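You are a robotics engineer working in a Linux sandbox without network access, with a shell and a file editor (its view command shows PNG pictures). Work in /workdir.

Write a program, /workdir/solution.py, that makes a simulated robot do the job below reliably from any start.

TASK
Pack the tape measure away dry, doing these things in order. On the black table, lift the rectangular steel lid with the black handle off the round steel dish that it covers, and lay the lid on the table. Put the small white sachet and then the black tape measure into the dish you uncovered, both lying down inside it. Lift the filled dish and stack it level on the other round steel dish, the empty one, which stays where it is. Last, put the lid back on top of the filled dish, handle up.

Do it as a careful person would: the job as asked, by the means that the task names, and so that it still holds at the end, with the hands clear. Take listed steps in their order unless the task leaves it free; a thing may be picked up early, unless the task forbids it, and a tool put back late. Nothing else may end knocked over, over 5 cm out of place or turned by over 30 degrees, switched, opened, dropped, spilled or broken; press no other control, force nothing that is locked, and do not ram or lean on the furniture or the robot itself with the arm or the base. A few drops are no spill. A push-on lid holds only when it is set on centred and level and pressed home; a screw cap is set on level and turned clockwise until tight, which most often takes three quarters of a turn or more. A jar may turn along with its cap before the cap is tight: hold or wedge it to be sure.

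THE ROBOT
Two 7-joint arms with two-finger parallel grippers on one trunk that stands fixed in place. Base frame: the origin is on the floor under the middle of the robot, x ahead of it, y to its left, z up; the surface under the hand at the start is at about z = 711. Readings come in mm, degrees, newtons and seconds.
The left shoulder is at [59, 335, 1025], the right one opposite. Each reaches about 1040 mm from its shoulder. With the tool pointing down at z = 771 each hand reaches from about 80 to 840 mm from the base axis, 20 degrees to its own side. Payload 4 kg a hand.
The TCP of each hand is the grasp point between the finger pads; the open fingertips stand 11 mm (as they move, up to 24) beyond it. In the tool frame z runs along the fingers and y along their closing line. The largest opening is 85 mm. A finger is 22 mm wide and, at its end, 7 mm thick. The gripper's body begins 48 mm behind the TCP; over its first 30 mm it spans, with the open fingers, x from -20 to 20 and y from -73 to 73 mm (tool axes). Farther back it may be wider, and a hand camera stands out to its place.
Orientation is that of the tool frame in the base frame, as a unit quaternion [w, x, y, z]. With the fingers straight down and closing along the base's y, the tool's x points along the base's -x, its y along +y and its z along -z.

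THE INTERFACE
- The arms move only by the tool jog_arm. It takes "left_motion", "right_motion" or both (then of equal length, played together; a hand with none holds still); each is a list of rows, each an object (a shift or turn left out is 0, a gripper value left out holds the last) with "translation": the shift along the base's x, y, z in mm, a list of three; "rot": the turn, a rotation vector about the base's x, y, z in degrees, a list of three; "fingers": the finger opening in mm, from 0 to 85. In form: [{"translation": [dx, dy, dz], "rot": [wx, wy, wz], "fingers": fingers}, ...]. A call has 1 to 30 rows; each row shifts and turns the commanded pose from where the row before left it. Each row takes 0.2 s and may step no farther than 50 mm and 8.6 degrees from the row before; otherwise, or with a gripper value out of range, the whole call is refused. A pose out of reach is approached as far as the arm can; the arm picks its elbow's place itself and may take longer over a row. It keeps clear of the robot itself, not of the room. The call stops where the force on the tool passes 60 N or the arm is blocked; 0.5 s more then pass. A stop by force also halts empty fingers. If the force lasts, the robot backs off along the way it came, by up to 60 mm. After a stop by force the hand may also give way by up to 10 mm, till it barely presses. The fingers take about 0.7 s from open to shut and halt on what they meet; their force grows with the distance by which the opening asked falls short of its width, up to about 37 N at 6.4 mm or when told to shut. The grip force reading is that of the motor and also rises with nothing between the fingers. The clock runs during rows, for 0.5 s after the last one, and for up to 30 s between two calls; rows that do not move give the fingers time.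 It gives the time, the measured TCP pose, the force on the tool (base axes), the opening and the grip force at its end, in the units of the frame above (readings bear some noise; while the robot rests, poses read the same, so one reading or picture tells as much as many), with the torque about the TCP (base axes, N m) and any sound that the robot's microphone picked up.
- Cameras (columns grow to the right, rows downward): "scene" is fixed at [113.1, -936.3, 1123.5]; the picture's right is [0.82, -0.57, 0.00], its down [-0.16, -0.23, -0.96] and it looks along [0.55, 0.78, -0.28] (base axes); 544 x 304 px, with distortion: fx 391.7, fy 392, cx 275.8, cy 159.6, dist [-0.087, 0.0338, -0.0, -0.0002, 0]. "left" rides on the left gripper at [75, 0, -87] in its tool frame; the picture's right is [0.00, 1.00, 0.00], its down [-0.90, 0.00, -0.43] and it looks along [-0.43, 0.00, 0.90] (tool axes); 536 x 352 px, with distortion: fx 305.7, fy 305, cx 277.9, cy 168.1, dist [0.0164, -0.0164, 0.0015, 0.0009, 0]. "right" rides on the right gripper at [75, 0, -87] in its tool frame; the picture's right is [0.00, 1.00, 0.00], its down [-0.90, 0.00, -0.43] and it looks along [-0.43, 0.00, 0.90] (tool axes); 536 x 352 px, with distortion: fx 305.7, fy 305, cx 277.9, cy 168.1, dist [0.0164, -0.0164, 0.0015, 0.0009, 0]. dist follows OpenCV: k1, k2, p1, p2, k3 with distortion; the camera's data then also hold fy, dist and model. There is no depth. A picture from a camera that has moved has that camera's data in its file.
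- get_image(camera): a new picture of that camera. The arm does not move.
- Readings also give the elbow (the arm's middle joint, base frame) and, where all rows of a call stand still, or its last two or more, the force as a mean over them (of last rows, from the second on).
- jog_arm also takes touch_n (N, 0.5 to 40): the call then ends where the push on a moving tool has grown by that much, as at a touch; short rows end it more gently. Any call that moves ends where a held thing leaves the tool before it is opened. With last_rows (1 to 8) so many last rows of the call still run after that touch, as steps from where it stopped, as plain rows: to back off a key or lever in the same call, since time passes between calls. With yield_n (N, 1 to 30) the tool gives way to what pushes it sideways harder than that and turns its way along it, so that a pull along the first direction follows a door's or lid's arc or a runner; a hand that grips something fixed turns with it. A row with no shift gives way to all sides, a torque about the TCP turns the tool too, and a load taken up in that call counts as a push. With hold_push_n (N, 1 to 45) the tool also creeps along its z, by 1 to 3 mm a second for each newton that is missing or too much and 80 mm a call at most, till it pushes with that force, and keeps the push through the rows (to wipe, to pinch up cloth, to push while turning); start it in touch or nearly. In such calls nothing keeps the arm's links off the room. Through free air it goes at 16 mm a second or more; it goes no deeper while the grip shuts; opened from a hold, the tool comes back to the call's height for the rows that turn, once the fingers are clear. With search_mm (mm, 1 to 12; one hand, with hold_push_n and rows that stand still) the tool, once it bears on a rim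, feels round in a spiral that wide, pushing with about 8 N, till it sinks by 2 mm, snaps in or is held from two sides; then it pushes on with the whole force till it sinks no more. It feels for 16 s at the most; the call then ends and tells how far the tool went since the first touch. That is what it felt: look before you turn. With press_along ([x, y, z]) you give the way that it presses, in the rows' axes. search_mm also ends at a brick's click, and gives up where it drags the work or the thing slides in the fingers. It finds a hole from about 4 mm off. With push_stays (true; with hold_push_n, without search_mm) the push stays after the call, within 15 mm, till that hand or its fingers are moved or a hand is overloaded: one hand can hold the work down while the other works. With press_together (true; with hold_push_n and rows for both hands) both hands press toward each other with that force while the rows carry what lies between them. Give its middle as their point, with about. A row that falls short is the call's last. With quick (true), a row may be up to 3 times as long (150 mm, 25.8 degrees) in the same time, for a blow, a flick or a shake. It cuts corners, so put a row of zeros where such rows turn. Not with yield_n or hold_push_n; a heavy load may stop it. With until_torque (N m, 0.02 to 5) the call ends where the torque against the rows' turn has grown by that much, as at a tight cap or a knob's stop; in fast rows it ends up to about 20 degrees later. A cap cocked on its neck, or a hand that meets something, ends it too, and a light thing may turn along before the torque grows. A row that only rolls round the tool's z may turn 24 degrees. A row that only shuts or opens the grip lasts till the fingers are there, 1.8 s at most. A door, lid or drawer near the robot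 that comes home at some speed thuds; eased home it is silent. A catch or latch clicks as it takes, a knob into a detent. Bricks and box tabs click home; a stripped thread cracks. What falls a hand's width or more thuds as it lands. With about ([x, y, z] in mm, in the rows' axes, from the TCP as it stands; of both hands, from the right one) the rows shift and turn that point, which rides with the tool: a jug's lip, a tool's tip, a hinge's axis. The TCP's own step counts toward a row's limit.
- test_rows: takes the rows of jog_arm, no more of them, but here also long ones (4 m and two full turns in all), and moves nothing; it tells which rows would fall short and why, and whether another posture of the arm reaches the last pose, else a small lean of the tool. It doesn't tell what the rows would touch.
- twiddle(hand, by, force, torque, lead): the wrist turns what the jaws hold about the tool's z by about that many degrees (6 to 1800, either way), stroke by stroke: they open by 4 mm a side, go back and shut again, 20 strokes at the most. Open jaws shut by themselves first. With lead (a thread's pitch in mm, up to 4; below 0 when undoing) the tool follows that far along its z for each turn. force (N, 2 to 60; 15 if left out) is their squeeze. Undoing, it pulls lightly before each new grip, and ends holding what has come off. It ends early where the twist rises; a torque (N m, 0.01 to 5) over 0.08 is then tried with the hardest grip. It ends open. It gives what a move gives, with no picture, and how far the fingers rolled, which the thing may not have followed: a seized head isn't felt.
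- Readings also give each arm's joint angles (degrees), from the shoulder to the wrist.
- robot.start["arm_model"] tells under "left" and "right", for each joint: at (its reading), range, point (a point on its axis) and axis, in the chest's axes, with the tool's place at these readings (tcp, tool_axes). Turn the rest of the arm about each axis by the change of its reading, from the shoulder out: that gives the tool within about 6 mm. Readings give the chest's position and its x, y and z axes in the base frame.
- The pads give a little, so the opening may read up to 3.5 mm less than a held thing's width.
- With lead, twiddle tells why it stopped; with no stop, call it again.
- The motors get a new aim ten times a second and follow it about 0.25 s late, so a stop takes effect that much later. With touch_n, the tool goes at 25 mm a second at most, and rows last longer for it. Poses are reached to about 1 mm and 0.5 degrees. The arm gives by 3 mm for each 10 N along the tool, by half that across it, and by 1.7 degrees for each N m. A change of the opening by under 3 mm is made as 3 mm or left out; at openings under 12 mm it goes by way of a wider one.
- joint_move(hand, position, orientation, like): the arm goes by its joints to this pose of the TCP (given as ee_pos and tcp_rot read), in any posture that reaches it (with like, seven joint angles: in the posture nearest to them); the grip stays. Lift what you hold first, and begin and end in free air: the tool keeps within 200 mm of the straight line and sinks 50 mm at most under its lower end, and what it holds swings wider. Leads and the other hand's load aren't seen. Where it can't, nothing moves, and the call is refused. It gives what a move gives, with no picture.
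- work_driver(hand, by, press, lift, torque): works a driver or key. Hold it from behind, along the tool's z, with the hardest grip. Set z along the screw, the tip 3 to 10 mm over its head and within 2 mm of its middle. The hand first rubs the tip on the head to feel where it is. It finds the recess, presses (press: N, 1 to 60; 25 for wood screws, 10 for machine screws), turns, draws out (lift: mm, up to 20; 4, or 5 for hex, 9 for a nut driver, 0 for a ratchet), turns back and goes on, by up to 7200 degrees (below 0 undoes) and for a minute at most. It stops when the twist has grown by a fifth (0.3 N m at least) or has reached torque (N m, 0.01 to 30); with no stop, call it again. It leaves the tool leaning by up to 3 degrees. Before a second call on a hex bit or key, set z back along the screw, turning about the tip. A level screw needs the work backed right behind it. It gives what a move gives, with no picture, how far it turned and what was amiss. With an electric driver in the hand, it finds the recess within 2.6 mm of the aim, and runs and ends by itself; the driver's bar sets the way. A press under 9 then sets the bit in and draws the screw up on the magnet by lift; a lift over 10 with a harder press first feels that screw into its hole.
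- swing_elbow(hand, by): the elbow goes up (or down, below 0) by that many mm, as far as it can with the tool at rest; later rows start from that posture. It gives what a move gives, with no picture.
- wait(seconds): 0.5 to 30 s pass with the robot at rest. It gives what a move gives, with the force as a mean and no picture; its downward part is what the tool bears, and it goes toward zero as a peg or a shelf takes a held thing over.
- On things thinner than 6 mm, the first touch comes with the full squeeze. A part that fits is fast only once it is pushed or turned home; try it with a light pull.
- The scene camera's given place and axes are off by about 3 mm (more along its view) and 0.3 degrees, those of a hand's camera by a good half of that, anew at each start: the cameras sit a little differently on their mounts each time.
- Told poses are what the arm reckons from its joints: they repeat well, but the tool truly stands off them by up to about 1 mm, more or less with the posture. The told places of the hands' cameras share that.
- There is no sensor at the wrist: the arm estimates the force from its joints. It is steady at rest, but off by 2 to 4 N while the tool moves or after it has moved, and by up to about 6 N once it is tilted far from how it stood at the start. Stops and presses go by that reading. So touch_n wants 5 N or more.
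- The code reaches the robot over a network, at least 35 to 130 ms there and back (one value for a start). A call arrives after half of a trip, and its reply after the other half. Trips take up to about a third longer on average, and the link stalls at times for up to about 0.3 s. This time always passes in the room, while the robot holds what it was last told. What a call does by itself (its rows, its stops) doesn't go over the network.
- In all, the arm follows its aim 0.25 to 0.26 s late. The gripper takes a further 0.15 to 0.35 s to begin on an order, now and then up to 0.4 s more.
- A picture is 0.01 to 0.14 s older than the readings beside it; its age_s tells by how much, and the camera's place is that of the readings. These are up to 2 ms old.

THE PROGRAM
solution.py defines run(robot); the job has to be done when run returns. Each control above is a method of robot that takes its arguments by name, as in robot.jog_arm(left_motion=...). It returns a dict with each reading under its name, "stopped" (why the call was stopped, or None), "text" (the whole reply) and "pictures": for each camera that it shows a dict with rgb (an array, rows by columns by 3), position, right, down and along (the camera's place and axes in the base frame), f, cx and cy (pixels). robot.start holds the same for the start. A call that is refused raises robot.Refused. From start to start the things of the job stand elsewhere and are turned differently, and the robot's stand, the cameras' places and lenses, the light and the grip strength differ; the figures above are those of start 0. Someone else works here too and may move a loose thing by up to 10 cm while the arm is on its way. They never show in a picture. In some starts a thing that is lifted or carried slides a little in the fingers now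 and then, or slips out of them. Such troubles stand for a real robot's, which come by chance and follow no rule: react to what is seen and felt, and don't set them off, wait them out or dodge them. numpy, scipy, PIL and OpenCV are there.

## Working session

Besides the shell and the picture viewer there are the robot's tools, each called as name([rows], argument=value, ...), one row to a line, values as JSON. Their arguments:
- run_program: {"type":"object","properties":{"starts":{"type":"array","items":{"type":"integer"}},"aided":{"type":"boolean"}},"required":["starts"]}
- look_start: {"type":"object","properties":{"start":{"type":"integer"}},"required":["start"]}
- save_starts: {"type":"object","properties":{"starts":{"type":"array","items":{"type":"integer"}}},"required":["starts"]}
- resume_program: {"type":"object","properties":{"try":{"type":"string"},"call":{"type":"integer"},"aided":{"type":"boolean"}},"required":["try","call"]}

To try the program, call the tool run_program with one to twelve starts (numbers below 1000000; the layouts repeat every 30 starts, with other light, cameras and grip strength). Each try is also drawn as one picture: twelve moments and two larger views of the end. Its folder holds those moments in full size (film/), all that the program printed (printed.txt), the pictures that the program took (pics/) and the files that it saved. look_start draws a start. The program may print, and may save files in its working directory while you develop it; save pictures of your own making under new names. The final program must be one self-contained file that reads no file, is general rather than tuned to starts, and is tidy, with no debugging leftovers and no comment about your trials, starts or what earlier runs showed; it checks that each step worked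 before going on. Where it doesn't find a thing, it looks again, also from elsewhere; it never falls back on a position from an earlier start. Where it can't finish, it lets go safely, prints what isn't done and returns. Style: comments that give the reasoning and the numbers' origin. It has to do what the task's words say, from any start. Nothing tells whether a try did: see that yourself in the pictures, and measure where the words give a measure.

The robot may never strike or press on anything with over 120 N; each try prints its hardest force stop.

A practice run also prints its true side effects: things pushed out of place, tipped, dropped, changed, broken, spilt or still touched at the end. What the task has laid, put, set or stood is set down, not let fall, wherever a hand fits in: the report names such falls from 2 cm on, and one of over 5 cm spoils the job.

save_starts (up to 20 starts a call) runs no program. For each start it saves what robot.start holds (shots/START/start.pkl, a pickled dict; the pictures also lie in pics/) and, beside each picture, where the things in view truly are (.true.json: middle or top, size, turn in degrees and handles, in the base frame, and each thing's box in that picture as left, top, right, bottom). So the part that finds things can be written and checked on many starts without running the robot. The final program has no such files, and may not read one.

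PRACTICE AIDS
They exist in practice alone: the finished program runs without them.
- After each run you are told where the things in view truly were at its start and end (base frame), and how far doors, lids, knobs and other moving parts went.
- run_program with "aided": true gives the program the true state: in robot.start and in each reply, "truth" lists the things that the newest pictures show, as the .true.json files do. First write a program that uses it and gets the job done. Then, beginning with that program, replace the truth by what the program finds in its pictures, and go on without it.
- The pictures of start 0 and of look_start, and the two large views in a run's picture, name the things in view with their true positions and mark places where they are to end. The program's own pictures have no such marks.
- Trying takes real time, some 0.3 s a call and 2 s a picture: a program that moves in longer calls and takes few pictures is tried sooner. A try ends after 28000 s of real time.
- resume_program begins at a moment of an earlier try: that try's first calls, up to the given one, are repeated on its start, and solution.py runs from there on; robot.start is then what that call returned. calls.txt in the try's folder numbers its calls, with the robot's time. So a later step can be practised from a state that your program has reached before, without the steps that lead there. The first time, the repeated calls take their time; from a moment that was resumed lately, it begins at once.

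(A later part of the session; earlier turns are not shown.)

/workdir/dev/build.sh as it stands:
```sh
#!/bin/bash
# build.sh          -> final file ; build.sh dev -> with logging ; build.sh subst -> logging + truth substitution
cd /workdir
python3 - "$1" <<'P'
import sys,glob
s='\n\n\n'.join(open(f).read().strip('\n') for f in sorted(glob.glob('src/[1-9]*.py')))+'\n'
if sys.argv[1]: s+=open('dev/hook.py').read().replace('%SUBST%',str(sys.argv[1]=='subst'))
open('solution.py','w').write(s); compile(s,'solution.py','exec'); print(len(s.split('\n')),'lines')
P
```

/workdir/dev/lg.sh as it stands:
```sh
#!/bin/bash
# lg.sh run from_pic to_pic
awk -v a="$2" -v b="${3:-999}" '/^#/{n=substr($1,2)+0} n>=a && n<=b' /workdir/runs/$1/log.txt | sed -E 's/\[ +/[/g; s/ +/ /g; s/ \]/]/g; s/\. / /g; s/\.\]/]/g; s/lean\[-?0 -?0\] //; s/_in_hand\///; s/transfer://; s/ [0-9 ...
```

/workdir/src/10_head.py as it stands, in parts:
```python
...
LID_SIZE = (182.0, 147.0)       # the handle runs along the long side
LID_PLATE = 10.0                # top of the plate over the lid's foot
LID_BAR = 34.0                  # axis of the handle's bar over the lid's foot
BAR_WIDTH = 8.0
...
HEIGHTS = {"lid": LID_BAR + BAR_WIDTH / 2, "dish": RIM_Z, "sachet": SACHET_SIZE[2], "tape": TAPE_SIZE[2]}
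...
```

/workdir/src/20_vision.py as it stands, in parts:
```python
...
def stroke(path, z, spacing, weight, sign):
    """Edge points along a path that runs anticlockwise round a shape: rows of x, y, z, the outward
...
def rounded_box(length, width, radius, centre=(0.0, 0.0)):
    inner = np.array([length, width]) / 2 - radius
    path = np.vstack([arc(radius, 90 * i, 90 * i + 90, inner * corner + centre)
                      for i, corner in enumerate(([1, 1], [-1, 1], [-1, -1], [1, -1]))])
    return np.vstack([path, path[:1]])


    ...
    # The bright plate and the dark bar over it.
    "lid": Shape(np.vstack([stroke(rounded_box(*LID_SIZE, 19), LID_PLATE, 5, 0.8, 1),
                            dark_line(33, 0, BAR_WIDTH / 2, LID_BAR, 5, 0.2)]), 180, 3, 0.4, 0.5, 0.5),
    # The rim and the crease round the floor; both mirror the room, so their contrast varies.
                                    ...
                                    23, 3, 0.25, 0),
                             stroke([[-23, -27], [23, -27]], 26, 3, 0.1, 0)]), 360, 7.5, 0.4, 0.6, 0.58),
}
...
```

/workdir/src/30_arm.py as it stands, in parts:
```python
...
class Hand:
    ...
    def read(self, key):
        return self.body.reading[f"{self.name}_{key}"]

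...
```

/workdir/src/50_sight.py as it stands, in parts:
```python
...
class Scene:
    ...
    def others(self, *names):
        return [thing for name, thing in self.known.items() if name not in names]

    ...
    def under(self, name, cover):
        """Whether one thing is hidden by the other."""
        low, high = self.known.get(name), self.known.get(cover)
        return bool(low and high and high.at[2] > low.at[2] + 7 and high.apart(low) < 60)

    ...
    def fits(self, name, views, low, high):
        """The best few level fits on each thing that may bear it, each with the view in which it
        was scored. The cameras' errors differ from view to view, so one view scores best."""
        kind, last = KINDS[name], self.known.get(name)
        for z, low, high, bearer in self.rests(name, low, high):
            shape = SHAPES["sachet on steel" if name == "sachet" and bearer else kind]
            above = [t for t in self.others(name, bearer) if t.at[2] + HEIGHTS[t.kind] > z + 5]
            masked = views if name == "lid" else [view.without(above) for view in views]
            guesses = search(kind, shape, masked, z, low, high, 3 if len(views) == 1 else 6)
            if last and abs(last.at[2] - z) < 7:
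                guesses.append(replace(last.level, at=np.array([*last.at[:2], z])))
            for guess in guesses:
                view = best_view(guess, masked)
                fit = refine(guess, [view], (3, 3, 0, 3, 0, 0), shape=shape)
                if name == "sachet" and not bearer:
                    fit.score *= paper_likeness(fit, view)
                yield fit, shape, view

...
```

View /workdir/dev/v.png

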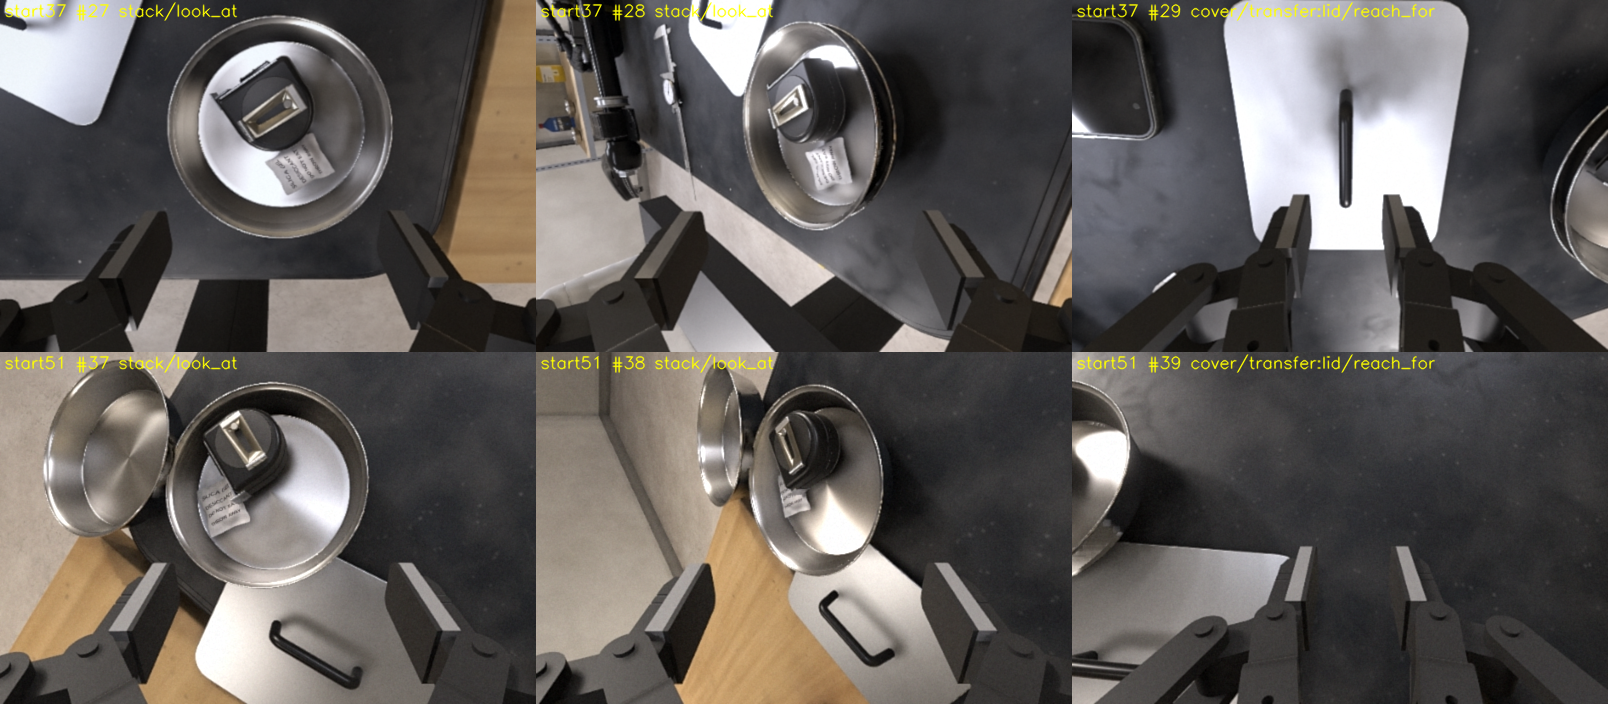

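```bash
cd /workdir && cat > dev/sub.py <<'P'
import glob
def sub(f,a,b):
    f=glob.glob(f'/workdir/src/{f}*')[0] if f[0].isdigit() else f
    s=open(f).read(); assert s.count(a)==1,(f,a,s.count(a)); open(f,'w').write(s.replace(a,b))
P
python3 - <<'P'
exec(open('dev/sub.py').read())
sub('10',"LID_PLATE = 10.0                # top of the plate over the lid's foot\n","LID_EDGE, LID_PLATE = 6.0, 10.0 # the plate's edge and, with a margin, its top over the lid's foot\n")
sub('20',"stroke(rounded_box(*LID_SIZE, 19), LID_PLATE, 5, 0.8, 1)","stroke(rounded_box(*LID_SIZE, 19), LID_EDGE, 5, 0.8, 1)")
sub('20',"180, 3, 0.4, 0.5, 0.5),","180, 3, 0.4, 0.5, 0.65),")
sub('20',"360, 7.5, 0.4, 0.6, 0.58),","360, 7.5, 0.4, 0.7, 0.62),")
sub('50',"""            above = [t for t in self.others(name, bearer) if t.at[2] + HEIGHTS[t.kind] > z + 5]
""","""            above = [t for n, t in self.known.items() if n not in (name, bearer)
                     and t.at[2] + HEIGHTS[t.kind] > z + 5 and not self.under(n, bearer)]
""")
P
dev/build.sh dev; (python3 dev/replay.py 010_start37 > dev/o1.txt 2>&1 &  python3 dev/replay.py 010_start30 > dev/o2.txt 2>&1; wait); cat dev/o1.txt dev/o2.txt | sed -E 's/\[ +/[/g; s/ +/ /g' | grep -E 'lid|stack|BAD|False'
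```

```text
1600 lines
start37 survey lid s1.00 err[2. 0.4 0. ] dyaw-0 tilt0.0/0 2.6s
 6 transfer:lid/reach_for lid s0.94 err[-0.9 -1.5 0. ] dyaw0 tilt0.0/0 0.5s
 10 uncover/look_at lid s1.00 err[1.2 -1. 0. ] dyaw1 tilt0.0/0 0.4s
 27 stack/look_at dish s0.93 err[-1.7 1.4 -1. ] dyaw0 tilt4.2/5 0.5s
 27 stack/look_at tape s0.92 err[-2. 1.3 -0.4] dyaw0 tilt0.0/5 BAD 0.8s
 27 stack/look_at sachet s0.67 err[-3.3 1.8 -3.9] dyaw-1 tilt0.0/5 BAD 0.4s
 28 stack/look_at dish s0.83 err[-2.3 2.6 0.6] dyaw0 tilt4.2/5 0.4s
 28 stack/look_at tape s0.75 err[-3.7 4.3 1.2] dyaw0 tilt0.0/5 BAD 0.8s
 28 stack/look_at sachet False 0.5s
 29 transfer:lid/reach_for lid s0.88 err[2. 0.1 0. ] dyaw1 tilt0.0/0 0.7s
 33 cover/look_at lid s1.00 err[0.1 1. -3. ] dyaw0 tilt0.0/1 0.6s
 34 cover/look_at lid s0.73 err[1.6 19. -8.9] dyaw-3 tilt4.6/1 BAD 0.9s
start30 survey lid s1.00 err[-0.6 1.7 0. ] dyaw-1 tilt0.0/0 2.5s
 6 transfer:lid/reach_for lid s1.00 err[1.1 0. 0. ] dyaw-0 tilt0.0/0 0.4s
 10 uncover/look_at lid s1.00 err[0.2 0.8 0. ] dyaw-1 tilt0.0/0 0.4s
 27 stack/look_at dish s0.94 err[-0.7 -0.2 3.1] dyaw-0 tilt2.6/3 0.5s
 27 stack/look_at tape s0.92 err[1.3 1.6 3.6] dyaw-0 tilt0.0/3 0.7s
 27 stack/look_at sachet s0.52 err[0.8 -2.1 2.1] dyaw-0 tilt0.0/3 0.4s
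 28 stack/look_at dish s0.82 err[-1.8 1.3 1.7] dyaw0 tilt2.4/3 0.4s
 28 stack/look_at tape s0.70 err[1.5 1.4 2.3] dyaw-2 tilt0.0/3 0.8s
 28 stack/look_at sachet False 0.5s
 29 transfer:lid/reach_for lid s1.00 err[2.2 -0.6 0. ] dyaw-1 tilt0.0/0 0.7s
 31 seek:lid/look_at lid s1.00 err[1.4 1.6 0. ] dyaw0 tilt0.0/0 0.6s
 32 transfer:lid/reach_for lid s1.00 err[-0.2 -0.8 0. ] dyaw-0 tilt0.0/0 0.7s
 36 cover/look_at lid s1.00 err[0.8 0.7 0.5] dyaw-1 tilt2.1/4 0.7s
 37 cover/look_at lid False 1.0s
```

run_program(starts=[51,42,37,58], aided=true)

```text
start 51: the program ran to its end; ended at 322 s after 217 calls; force stops 0; side effects: none; picture: runs/011_start51/film.png
truly, at the start (base frame, mm): parts bath lid middle [586.0, 63.0, 772.0], turned 90.0 degrees; black card table top [666.0, -66.0, 711.0], turned 90.0 degrees; desiccant sachet middle [850.0, -41.0, 713.0], turned 19.0 degrees; steel parts dish middle [586.0, 63.0, 732.0], turned 90.0 degrees; tape measure middle [530.0, -154.0, 728.0], turned 139.0 degrees; steel parts dish middle [953.0, 228.0, 732.0], turned 123.0 degrees; test supply middle [563.0, 540.0, 763.0], turned 90.0 degrees; square lock nut middle [379.0, -179.0, 724.0], turned to 180.0 degrees (shut 0.0, open 180.0); yellow square head middle [388.0, -190.0, 721.0], slid to -0.0 (shut -20.0, open 301.0); tape hook middle [535.0, -126.0, 725.0], slid to -0.0 (shut 0.0, open 210.0); combination square middle [381.0, -40.0, 717.0], turned 76.0 degrees; short bush bracket middle [377.0, -419.0, 780.0], turned to 0.0 degrees (shut 0.0, open 45.0); red test probe middle [800.0, 497.0, 722.0], turned -90.0 degrees; mobile phone middle [681.0, -121.0, 716.0], turned 57.0 degrees; test supply cord middle [447.0, 643.0, 731.0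]
truly, at the end (base frame, mm): parts bath lid middle [955.0, 228.0, 790.0], turned 140.0 degrees; black card table top [666.0, -66.0, 711.0], turned 90.0 degrees; steel parts dish middle [953.0, 226.0, 746.0], turned -148.0 degrees; tape measure middle [937.0, 212.0, 756.0], turned 124.0 degrees; steel parts dish middle [953.0, 226.0, 732.0], turned 121.0 degrees; short bush bracket middle [377.0, -419.0, 780.0], turned to 0.0 degrees (shut 0.0, open 45.0); blue bleed nipple cap middle [627.0, -470.0, 788.0], turned 99.0 degrees; test supply middle [563.0, 540.0, 763.0], turned 90.0 degrees; far sway bar arm middle [284.0, -544.0, 753.0], turned to -0.0 degrees (shut 0.0, open 25.0); yellow square head middle [388.0, -190.0, 721.0], slid to -0.0 (shut -20.0, open 301.0); square lock nut middle [379.0, -179.0, 724.0], turned to 180.0 degrees (shut 0.0, open 180.0); test supply cord middle [447.0, 643.0, 731.0]; sway bar middle [818.0, -490.0, 757.0], turned 99.0 degrees
truly, parts that move: square lock nut turns from 0 (shut) to 180 (open) degrees: 180 at the start, 180 to 180 on the way, 180 at the end; yellow square head slides from -20 (shut) to 301 (open) mm: -0 at the start, -0 to -0 on the way, -0 at the end; tape hook slides from 0 (shut) to 210 (open) mm: -0 at the start, -0 to -0 on the way, -0 at the end; short bush bracket turns from 0 (shut) to 45 (open) degrees: 0 at the start, 0 to 0 on the way, 0 at the end; far sway bar arm turns from 0 (shut) to 25 (open) degrees: -0 at the start, -0 to -0 on the way, -0 at the end; tape lock slide slides from 0 (shut) to 6 (open) mm: 0 at the start, 0 to 0 on the way, 0 at the end; loom connector turns from -15 (shut) to 60 (open) degrees: -1.1 at the start, -1.1 to -1.1 on the way, -1.1 at the end; phone volume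 key slides from 0 (shut) to 1 (open) mm: -0 at the start, -0 to -0 on the way, -0 at the end
Trouble: the sachet is no longer under the hand.
The tape measure is packed away.
bad 2 notfound 3 slid 0 pics 51

start 42: the program ran to its end; ended at 288 s after 209 calls; force stops 0; side effects: none; picture: runs/011_start42/film.png
truly, at the start (base frame, mm): parts bath lid middle [636.0, 64.0, 772.0], turned 90.0 degrees; black card table top [716.0, -66.0, 711.0], turned 90.0 degrees; desiccant sachet middle [968.0, -29.0, 713.0], turned -160.0 degrees; steel parts dish middle [636.0, 64.0, 732.0], turned 90.0 degrees; tape measure middle [564.0, -102.0, 728.0], turned 25.0 degrees; steel parts dish middle [853.0, 269.0, 732.0], turned -19.0 degrees; tape lock slide middle [572.0, -129.0, 725.0], slid to 0.0 (shut 0.0, open 6.0); tape hook middle [587.0, -118.0, 725.0], slid to -0.0 (shut 0.0, open 210.0); square lock nut middle [429.0, -178.0, 724.0], turned to 180.0 degrees (shut 0.0, open 180.0); yellow square head middle [438.0, -190.0, 721.0], slid to -0.0 (shut -20.0, open 301.0); combination square middle [431.0, -40.0, 717.0], turned 76.0 degrees; mobile phone middle [732.0, -121.0, 716.0], turned 57.0 degrees; short bush bracket middle [427.0, -419.0, 780.0], turned to 0.0 degrees (shut 0.0, open 45.0); blue bleed nipple cap middle [677.0, -470.0, 788.0], turned 99.0 degrees
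truly, at the end (base frame, mm): parts bath lid middle [851.0, 269.0, 790.0], turned 180.0 degrees; black card table top [716.0, -66.0, 711.0], turned 90.0 degrees; steel parts dish middle [851.0, 269.0, 746.0], turned 87.0 degrees; tape measure middle [843.0, 252.0, 756.0], turned -3.0 degrees; steel parts dish middle [851.0, 269.0, 732.0], turned -18.0 degrees; short bush bracket middle [427.0, -419.0, 780.0], turned to 0.0 degrees (shut 0.0, open 45.0); far sway bar arm middle [334.0, -543.0, 753.0], turned to -0.0 degrees (shut 0.0, open 25.0); test supply plug middle [467.0, 670.0, 811.0], turned 90.0 degrees; test supply middle [613.0, 540.0, 763.0], turned 90.0 degrees; blue bleed nipple cap middle [677.0, -470.0, 788.0], turned 99.0 degrees; yellow square head middle [438.0, -190.0, 721.0], slid to -0.0 (shut -20.0, open 301.0); test supply power key middle [695.0, 576.0, 738.0], slid to -0.0 (shut 0.0, open 2.0)
truly, parts that move: tape lock slide slides from 0 (shut) to 6 (open) mm: 0 at the start, 0 to 0 on the way, 0 at the end; tape hook slides from 0 (shut) to 210 (open) mm: -0 at the start, -0 to -0 on the way, -0 at the end; square lock nut turns from 0 (shut) to 180 (open) degrees: 180 at the start, 180 to 180 on the way, 180 at the end; yellow square head slides from -20 (shut) to 301 (open) mm: -0 at the start, -0 to -0 on the way, -0 at the end; short bush bracket turns from 0 (shut) to 45 (open) degrees: 0 at the start, 0 to 0 on the way, 0 at the end; far sway bar arm turns from 0 (shut) to 25 (open) degrees: -0 at the start, -0 to -0 on the way, -0 at the end; test supply power key slides from 0 (shut) to 2 (open) mm: -0 at the start, -0 to -0 on the way, -0 at the end; loom connector turns from -15 (shut) to 60 (open) degrees: -1.1 at the start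, -1.1 to -1.1 on the way, -1.1 at the end
Trouble: the lid did not come to rest in its place.
The tape measure is packed away.
bad 2 notfound 4 slid 0 pics 51

start 37: the program ran to its end; ended at 307 s after 220 calls; force stops 0; side effects: none; picture: runs/011_start37/film.png
truly, at the start (base frame, mm): parts bath lid middle [814.0, 36.0, 772.0], turned -90.0 degrees; black card table top [734.0, 166.0, 711.0], turned -90.0 degrees; desiccant sachet middle [380.0, 142.0, 713.0], turned -15.0 degrees; steel parts dish middle [814.0, 36.0, 732.0], turned -90.0 degrees; tape measure middle [876.0, 175.0, 728.0], turned 22.0 degrees; steel parts dish middle [472.0, -103.0, 732.0], turned -61.0 degrees; loom connector middle [522.0, 420.0, 802.0], turned to -1.1 degrees (shut -15.0, open 60.0); loom tail middle [477.0, 473.0, 800.0], turned to 0.0 degrees (shut -50.0, open 50.0); caliper slider middle [447.0, 247.0, 719.0], slid to 55.0 (shut 0.0, open 150.0); long bush bracket middle [368.0, 415.0, 768.0], turned to -0.0 degrees (shut 0.0, open 60.0); dial caliper middle [429.0, 255.0, 714.0], turned -170.0 degrees; caliper lock screw middle [437.0, 225.0, 716.0], turned to 0.0 degrees (shut 0.0, open 120.0); caliper thumb wheel middle [417.0, 255.0, 715.0], turned to 573.0 degrees (shut -20.0, open 1600.0); sway bar middle [582.0, 590.0, 757.0], turned -81.0 degrees; phone power key middle [674.0, 224.0, 717.0], slid to -0.0 (shut 0.0, open 1.0); phone volume key middle [701.0, 266.0, 717.0], slid to -0.0 (shut 0.0, open 1.0)
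truly, at the end (base frame, mm): parts bath lid middle [473.0, -106.0, 791.0], turned -49.0 degrees; black card table top [734.0, 166.0, 711.0], turned -90.0 degrees; desiccant sachet middle [437.0, -103.0, 741.0], turned 92.0 degrees; steel parts dish middle [471.0, -103.0, 746.0], turned -57.0 degrees; tape measure middle [489.0, -99.0, 756.0], turned 93.0 degrees; steel parts dish middle [471.0, -103.0, 732.0], turned -60.0 degrees; loom tail middle [477.0, 473.0, 800.0], turned to 0.0 degrees (shut -50.0, open 50.0); loom connector middle [522.0, 420.0, 802.0], turned to -1.1 degrees (shut -15.0, open 60.0); long bush bracket middle [368.0, 415.0, 768.0], turned to -0.0 degrees (shut 0.0, open 60.0); caliper slider middle [447.0, 247.0, 719.0], slid to 55.0 (shut 0.0, open 150.0); dial caliper middle [429.0, 255.0, 714.0], turned -170.0 degrees; sway bar middle [582.0, 590.0, 757.0], turned -81.0 degrees; red test probe middle [600.0, -397.0, 722.0], turned 90.0 degrees; tape lock slide middle [517.0, -101.0, 753.0], slid to 0.0 (shut 0.0, open 6.0); two-core probe lead middle [668.0, -558.0, 714.0]; tape hook middle [512.0, -83.0, 753.0], slid to -0.0 (shut 0.0, open 210.0)
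truly, parts that move: loom connector turns from -15 (shut) to 60 (open) degrees: -1.1 at the start, -1.1 to -1.1 on the way, -1.1 at the end; loom tail turns from -50 (shut) to 50 (open) degrees: 0 at the start, 0 to 0 on the way, 0 at the end; caliper slider slides from 0 (shut) to 150 (open) mm: 55 at the start, 55 to 55 on the way, 55 at the end; long bush bracket turns from 0 (shut) to 60 (open) degrees: -0 at the start, -0 to -0 on the way, -0 at the end; caliper lock screw turns from 0 (shut) to 120 (open) degrees: 0 at the start, 0 to 0 on the way, 0 at the end; caliper thumb wheel turns from -20 (shut) to 1600 (open) degrees: 573 at the start, 573 to 573 on the way, 573 at the end; phone power key slides from 0 (shut) to 1 (open) mm: -0 at the start, -0 to -0 on the way, -0 at the end; phone volume key slides from 0 (shut) to 1 (open) mm: -0 at the start, -0 to -0 on the way, -0 at the end
Trouble: the left hand cannot reach so far.
Trouble: the lid is no longer under the hand.
The tape measure is packed away.
bad 1 notfound 2 slid 0 pics 51

start 58: the program ran to its end; ended at 337 s after 232 calls; force stops 0; side effects: none; picture: runs/011_start58/film.png
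truly, at the start (base frame, mm): parts bath lid middle [536.0, 63.0, 772.0], turned 90.0 degrees; black card table top [616.0, -66.0, 711.0], turned 90.0 degrees; desiccant sachet middle [968.0, 103.0, 713.0], turned -84.0 degrees; steel parts dish middle [536.0, 63.0, 732.0], turned 90.0 degrees; tape measure middle [449.0, -65.0, 728.0], turned 23.0 degrees; steel parts dish middle [746.0, 217.0, 732.0], turned -178.0 degrees; tape lock slide middle [456.0, -92.0, 725.0], slid to 0.0 (shut 0.0, open 6.0); tape hook middle [472.0, -82.0, 725.0], slid to -0.0 (shut 0.0, open 210.0); square lock nut middle [329.0, -179.0, 724.0], turned to 180.0 degrees (shut 0.0, open 180.0); yellow square head middle [338.0, -190.0, 721.0], slid to 0.0 (shut -20.0, open 301.0); test supply middle [513.0, 540.0, 763.0], turned 90.0 degrees; combination square middle [331.0, -40.0, 717.0], turned 76.0 degrees; short bush bracket middle [327.0, -419.0, 780.0], turned to 0.0 degrees (shut 0.0, open 45.0); mobile phone middle [631.0, -121.0, 716.0], turned 57.0 degrees; test supply power key middle [595.0, 576.0, 738.0], slid to -0.0 (shut 0.0, open 2.0); test supply plug middle [367.0, 670.0, 811.0], turned 90.0 degrees
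truly, at the end (base frame, mm): parts bath lid middle [738.0, 217.0, 790.0], turned 40.0 degrees; black card table top [616.0, -66.0, 711.0], turned 90.0 degrees; steel parts dish middle [741.0, 217.0, 746.0], turned 110.0 degrees; steel parts dish middle [741.0, 217.0, 732.0], turned -177.0 degrees; short bush bracket middle [327.0, -419.0, 780.0], turned to 0.0 degrees (shut 0.0, open 45.0); blue bleed nipple cap middle [577.0, -470.0, 788.0], turned 99.0 degrees; test supply middle [513.0, 540.0, 763.0], turned 90.0 degrees; test supply plug middle [367.0, 670.0, 811.0], turned 90.0 degrees; far sway bar arm middle [234.0, -544.0, 753.0], turned to -0.0 degrees (shut 0.0, open 25.0); yellow square head middle [338.0, -190.0, 721.0], slid to 0.0 (shut -20.0, open 301.0); test supply power key middle [595.0, 576.0, 738.0], slid to -0.0 (shut 0.0, open 2.0); test supply cord middle [397.0, 643.0, 731.0]; sway bar middle [768.0, -490.0, 757.0], turned 99.0 degrees; red test probe middle [750.0, 497.0, 722.0], turned -90.0 degrees
truly, parts that move: tape lock slide slides from 0 (shut) to 6 (open) mm: 0 at the start, 0 to 0 on the way, 0 at the end; tape hook slides from 0 (shut) to 210 (open) mm: -0 at the start, -0 to -0 on the way, -0 at the end; square lock nut turns from 0 (shut) to 180 (open) degrees: 180 at the start, 180 to 180 on the way, 180 at the end; yellow square head slides from -20 (shut) to 301 (open) mm: 0 at the start, 0 to 0 on the way, 0 at the end; short bush bracket turns from 0 (shut) to 45 (open) degrees: 0 at the start, 0 to 0 on the way, 0 at the end; test supply power key slides from 0 (shut) to 2 (open) mm: -0 at the start, -0 to -0 on the way, -0 at the end; far sway bar arm turns from 0 (shut) to 25 (open) degrees: -0 at the start, -0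 to -0 on the way, -0 at the end; phone power key slides from 0 (shut) to 1 (open) mm: -0 at the start, -0 to -0 on the way, -0 at the end
The tape measure is packed away.
bad 1 notfound 4 slid 0 pics 56
```

```bash
cd /workdir; sed -i "s#s/_in_hand\\\\///; ##" dev/lg.sh; dev/lg.sh 011_start42 5 | grep -v 'deliver/carry' | cut -c1-170
```

```text
#5 t41 take_stock/survey r [790 -110 1030 1 33 -1] w85.3
 loc lid [0, 1, 2, 3, 4, 5] ok [636.7 63.7 753] y90 s1.00 err[0.7 -0.3 0] dyaw0 ttilt0
 loc spare [0, 1, 2, 3, 4, 5] ok [853 271 711] y0 s0.78 err[0 2 0] dyaw0 ttilt0
 loc sachet [0, 1, 2, 3, 4, 5] ok [970 -26.5 711] y20 s0.86 err[2 2.5 0] dyaw0 ttilt0
 loc tape [0, 1, 2, 3, 4, 5] ok [566.2 -98.2 711] y25 s0.73 err[2.2 3.8 -0.5] dyaw0 ttilt0
 plan lid l c3.5 pick[637 64 794 -90 -0 0] place[614 272 752 0 -0 0] goal[614 272 711 180 3]
#6 t60 uncover/lid/reach_for l [636 63 869 -90 -0 0] w31.7
 loc lid ok [636.7 64.1 753] y90 s0.89 err[0.7 0.1 0] dyaw0 ttilt0 moved0
 feel() -> None at [637.3 64.5 793.5] F[0.4 0.8 -0.7] w31.7
#7 t65 uncover/lid/pick l [637 64 794 -90 0 0] w31.7
 near lid s0.99 err[0.7 0.1 0] dyaw0 ttilt0
 held tilt0 s0.82/t1 s0.79/t1 err[-1.3 0.1 0] dyaw0 ttilt0 g42
 held tilt0 s0.75/t1 s0.75/t1 err[-1.3 0 0.2] dyaw-0 ttilt0 g42
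 held tilt0 s0.71/t3 s0.71/t3 err[0.2 -0.8 -0.1] dyaw-0 ttilt0 g42
 loc dish NOTFOUND [636.7 64.1 711] y0 s0.00 err[0.7 0.1 0] dyaw0 ttilt0 moved0
 STOP jog_arm stopped in row 18 (left hand): the force on the tool changed by as much as was asked; the commanded pose now lies on the row's line, as far along as the too
 STOP jog_arm stopped in row 3 (left hand): the force on the tool changed by as much as was asked; the commanded pose now lies on the row's line, as far along as the tool
 feel() -> 9.7 at [613.9 272.4 751.2] F[-0.5 1 -1.1] w8.8
#11 t84 review/seek:lid/look_near l [617 271 910 0 5 0] w85.3
 loc lid ok [615.2 273.8 711] y180 s1.00 err[0.2 0.8 0] dyaw0 ttilt0 moved2
#12 t87 pack/review/seek:dish/look_near l [604 64 866 -0 15 -0] w85.3
 loc dish ok [636.9 63.9 711] y0 s0.72 err[0.9 -0.1 0] dyaw0 ttilt0 moved0
#13 t91 pack/review/seek:sachet/look_near l [888 -5 847 -15 35 0] w85.3
 loc sachet ok [969.3 -27.9 711] y20 s0.73 err[1.3 1.1 0] dyaw-0 ttilt0 moved2
 plan sachet r c6.7 pick[959 -33 735 27 48 0] place[638 88 749 98 48 0] goal[637 99 725 90 0]
#14 t102 pack/sachet/reach_for r [910 -59 784 27 48 0] w60.3
 loc sachet ok [969.6 -26.6 711] y18 s0.67 err[1.6 2.4 0] dyaw-2 ttilt0 moved1
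 feel() -> None at [959.5 -30.2 734.7] F[-0.1 -0.8 -0.5] w60.3
 feel() -> 12.8 at [960.2 -31.2 731.5] F[-0.7 -2.5 3.4] w60.3
#15 t109 pack/sachet/pick r [960 -30 735 26 48 -0] w60.3
 near sachet s0.86 err[1.6 2.4 0] dyaw-2 ttilt0
 held tilt0 err[1.7 0.8 0.4] dyaw-3 ttilt0 g20
 held tilt0 err[0.4 2.9 -0.3] dyaw-3 ttilt0 g20
 loc dish ok [634.6 65.3 711.7] y0 lean[-10 0.8] s0.83 err[-1.1 5 0.4] dyaw0 ttilt0 BAD moved3
 feel() -> 9.8 at [637.8 88.6 748.5] F[1 -2.1 -1.8] w40.3
#18 t131 review/seek:dish/look_near r [650 7 860 105 25 -0] w85.3
 loc dish ok [635.2 64 711] y0 s0.71 err[-0.8 -0 0] dyaw0 ttilt0 moved1
 loc sachet ok [636.4 99 725] y94 s0.71 err[-0.6 2 0] dyaw1 ttilt0 moved4
#19 t134 pack/review/seek:tape/look_near r [582 -156 859 105 25 0] w85.3
 loc tape ok [562.2 -97.5 711] y25 s0.88 err[-1.8 4.5 -0.5] dyaw0 ttilt0 moved4
 plan tape l c3.4 pick[560 -98 745 -65 -0 14] place[625 49 759 -90 -0 14] goal[627 49 725 0 1]
#20 t143 pack/tape/reach_for l [544 -107 818 -65 0 14] w78.5
 loc tape ok [564.5 -98.4 711] y25 s0.81 err[0.5 3.6 -0.5] dyaw0 ttilt0 moved3
 feel() -> None at [562.2 -98.5 745.3] F[0.3 1.5 -0.5] w78.5
#21 t150 pack/tape/pick l [562 -98 745 -65 0 14] w78.5
 near tape s0.74 err[0.5 3.6 -0.5] dyaw0 ttilt0
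 held tilt0 s0.72/t3 s0.72/t3 err[-3 2.1 0.1] dyaw1 ttilt0 g41
 held tilt0 s0.74/t3 s0.75/t3 err[-2 2.8 -0.3] dyaw1 ttilt0 g41
 loc dish ok [639 63.5 711] y0 s0.67 err[3 -0.5 0] dyaw0 ttilt0 moved4
 STOP jog_arm stopped in row 15 (left hand): the force on the tool changed by as much as was asked; the commanded pose now lies on the row's line, as far along as the too
 STOP jog_arm stopped in row 3 (left hand): the force on the tool changed by as much as was asked; the commanded pose now lies on the row's line, as far along as the tool
 feel() -> 9.8 at [624.8 48.9 758.6] F[0 1.6 0.3] w58.8
#24 t167 review/seek:dish/look_near l [639 70 870 -90 5 -0] w85.3
 loc dish ok [636.8 62.1 711] y0 s0.71 err[0.8 -1.9 0] dyaw0 ttilt0 moved3
 loc tape ok [630.2 48 725] y-0 s0.93 err[1.2 2 -0.5] dyaw1 ttilt0 moved5
#25 t173 stack/seek:spare/look_near l [812 303 862 -90 15 15] w85.3
 loc spare ok [853.8 267.4 711] y0 s0.68 err[0.8 -1.6 0] dyaw0 ttilt0 moved4
 plan dish l c4.2 pick[569 37 751 -70 -0 22] place[786 243 765 -70 -0 22] goal[854 267 725 0 0]
#26 t177 stack/dish/reach_for l [543 27 821 -70 0 22] w19.5
 loc dish ok [640.2 64.3 711] y0 s0.65 err[4.2 0.3 0] dyaw0 ttilt0 moved4
 feel() -> None at [573.2 39.8 752.5] F[-0.9 0.7 -0.8] w19.5
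#27 t182 stack/dish/pick l [573 40 752 -70 -0 22] w19.5
 near dish s0.79 err[4.2 0.3 0] dyaw0 ttilt0
 held tilt0 s0.60/t3 s0.63/t1 err[-2.3 3.3 -2.6] dyaw-0 ttilt1 g38
 held tilt1 s0.60/t3 s0.64/t1 err[-2.1 3.3 -3] dyaw-0 ttilt1 g38
 held tilt0 s0.63/t0 s0.62/t1 err[-1.1 4.5 -2.8] dyaw-0 ttilt1 g38
 held tilt0 s0.63/t0 s0.64/t0 err[-1.3 3.6 -2.9] dyaw-0 ttilt1 g38
 held tilt0 s0.70/t3 s0.70/t3 err[-2.2 1.2 -1.3] dyaw0 ttilt3 g38
 held tilt0 s0.69/t3 s0.69/t3 err[-2 1.4 -1.5] dyaw-0 ttilt3 g38
 held tilt0 s0.69/t3 s0.69/t3 err[-2.4 0.6 -1.6] dyaw-0 ttilt3 g37
 held tilt0 s0.71/t3 s0.70/t3 err[-1.7 0.5 -1] dyaw-0 ttilt3 g38
 loc spare ok [851.2 264.6 708.5] y0 lean[-4.1 1.6] s0.52 err[-1.3 -2.9 -2.6] dyaw0 ttilt0 moved4
 STOP jog_arm stopped in row 12 (left hand): the force on the tool changed by as much as was asked; the commanded pose now lies on the row's line, as far along as the too
 STOP jog_arm stopped in row 3 (left hand): the force on the tool changed by as much as was asked; the commanded pose now lies on the row's line, as far along as the tool
 feel() -> 16.7 at [786.9 243.9 773.6] F[-0.6 2.3 -1.1] w2.9
#36 t208 review/seek:dish/look_near l [806 290 883 -75 15 15] w85.3
 loc dish ok [852.1 270.8 722.5] y1 s0.57 err[1.1 1.8 -2.5] dyaw0 ttilt0 moved3
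 loc tape ok [845.9 253.9 736.5] y-3 s0.92 err[2.9 1.9 -3] dyaw0 ttilt0 moved3
 loc sachet ok [856.4 303.5 736.5] y89 s0.64 err[3.4 1.5 -2.5] dyaw0 ttilt0 moved4
 plan lid l c1.5 pick[613 273 753 -2 15 7] place[850 271 811 -22 15 7] goal[852 271 768 160 0]
#37 t218 cover/lid/reach_for l [594 264 826 -2 15 7] w32.0
 loc lid ok [615.2 273.4 711] y180 s0.86 err[0.2 0.4 0] dyaw0 ttilt0 moved0
 feel() -> None at [613.2 273.4 753.1] F[-1.2 0.4 0.6] w32.0
#38 t223 cover/lid/pick l [613 273 753 -2 15 7] w32.0
 near lid s1.00 err[0.2 0.4 0] dyaw0 ttilt0
 held tilt0 s0.88/t1 s0.88/t1 err[0 -1.7 -0.5] dyaw0 ttilt0 g42
 held tilt0 s0.86/t1 s0.82/t1 err[0.3 -1.4 -0.2] dyaw0 ttilt0 g42
 held tilt0 s0.90/t1 s0.90/t0 err[0.2 -0.9 -0.2] dyaw-0 ttilt0 g41
 held tilt0 s0.93/t0 s0.92/t1 err[-0.2 -1.8 -0.1] dyaw0 ttilt0 g42
 loc tape NOTFOUND [844.9 322 787.2] y-3 lean[-52.6 18.2] s0.92 err[6.4 82.9 40.6] dyaw0 ttilt0 BAD moved0
 loc sachet NOTFOUND [848.3 350.9 745.7] y89 lean[-52.6 18.2] s0.64 err[-4.2 50.4 5.8] dyaw0 ttilt0 BAD moved0
 loc dish ok [844.8 320.6 764.5] y1 lean[-52.6 18.2] s0.60 err[-0.6 68 30.3] dyaw0 ttilt0 BAD moved50
 TROUBLE the lid did not come to rest in its place
 STOP jog_arm stopped in row 4 (left hand): the force on the tool changed by as much as was asked; the commanded pose now lies on the row's line, as far along as the tool
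 STOP jog_arm stopped in row 4 (left hand): the force on the tool changed by as much as was asked; the commanded pose now lies on the row's line, as far along as the tool
 feel(12.0,) -> 15.7 at [644.2 255.5 758.3] F[-0.2 0.7 -0.7] w8.8
#43 t251 review/seek:lid/look_near l [616 256 913 0 16 -0] w85.3
 loc lid ok [645.4 259 711] y180 s1.00 err[0.4 1 0] dyaw1 ttilt0 moved3
#44 t254 review/seek:dish/look_near l [784 321 912 -0 25 0] w85.3
 loc tape ok [845.2 252.4 736.5] y-3 s0.94 err[2.2 0.4 -3] dyaw-0 ttilt0 moved3
 loc sachet ok [855.5 302.8 736.5] y89 s0.54 err[2.5 0.8 -2.5] dyaw-0 ttilt0 moved4
 loc dish ok [850.9 266.3 722.5] y1 s0.60 err[-0.1 -2.7 -2.5] dyaw0 ttilt0 moved55
 plan lid l c1.2 pick[644 259 752 -0 15 0] place[849 266 809 0 15 0] goal[851 266 768 180 0]
#45 t259 cover/lid/reach_for l [624 259 824 -0 15 0] w32.5
 loc lid ok [645.3 258.9 711] y180 s0.84 err[0.3 0.9 0] dyaw1 ttilt0 moved0
 feel() -> None at [643.4 259.3 751.6] F[-1.4 0.3 -0.8] w32.5
#46 t263 cover/lid/pick l [643 259 752 -0 15 0] w32.5
 near lid s1.00 err[0.3 0.9 0] dyaw1 ttilt0
 held tilt0 s0.92/t0 s0.91/t0 err[-0.2 -0.3 0.6] dyaw-0 ttilt0 g42
 held tilt0 s0.87/t1 s0.86/t0 err[-0.2 -0.3 -0.4] dyaw-0 ttilt0 g42
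 held tilt0 s0.92/t1 s0.91/t0 err[-0.2 -0.4 -0.1] dyaw-0 ttilt0 g42
 loc dish NOTFOUND [850.9 266.3 722.5] y1 s0.60 err[-0.1 -2.7 -2.5] dyaw0 ttilt0 moved0
 STOP jog_arm stopped in row 7 (left hand): the force on the tool changed by as much as was asked; the commanded pose now lies on the row's line, as far along as the tool
 STOP jog_arm stopped in row 4 (left hand): the force on the tool changed by as much as was asked; the commanded pose now lies on the row's line, as far along as the tool
 feel() -> 13.6 at [849.3 267.1 813.1] F[-0.8 0.9 1] w8.8
#50 t281 review/seek:lid/look_near l [786 267 960 0 25 0] w85.3
 loc lid ok [850.7 268.1 776.1] y179 lean[-4.3 -0.7] s1.00 err[-0.6 0.5 5] dyaw-1 ttilt4 moved1
```

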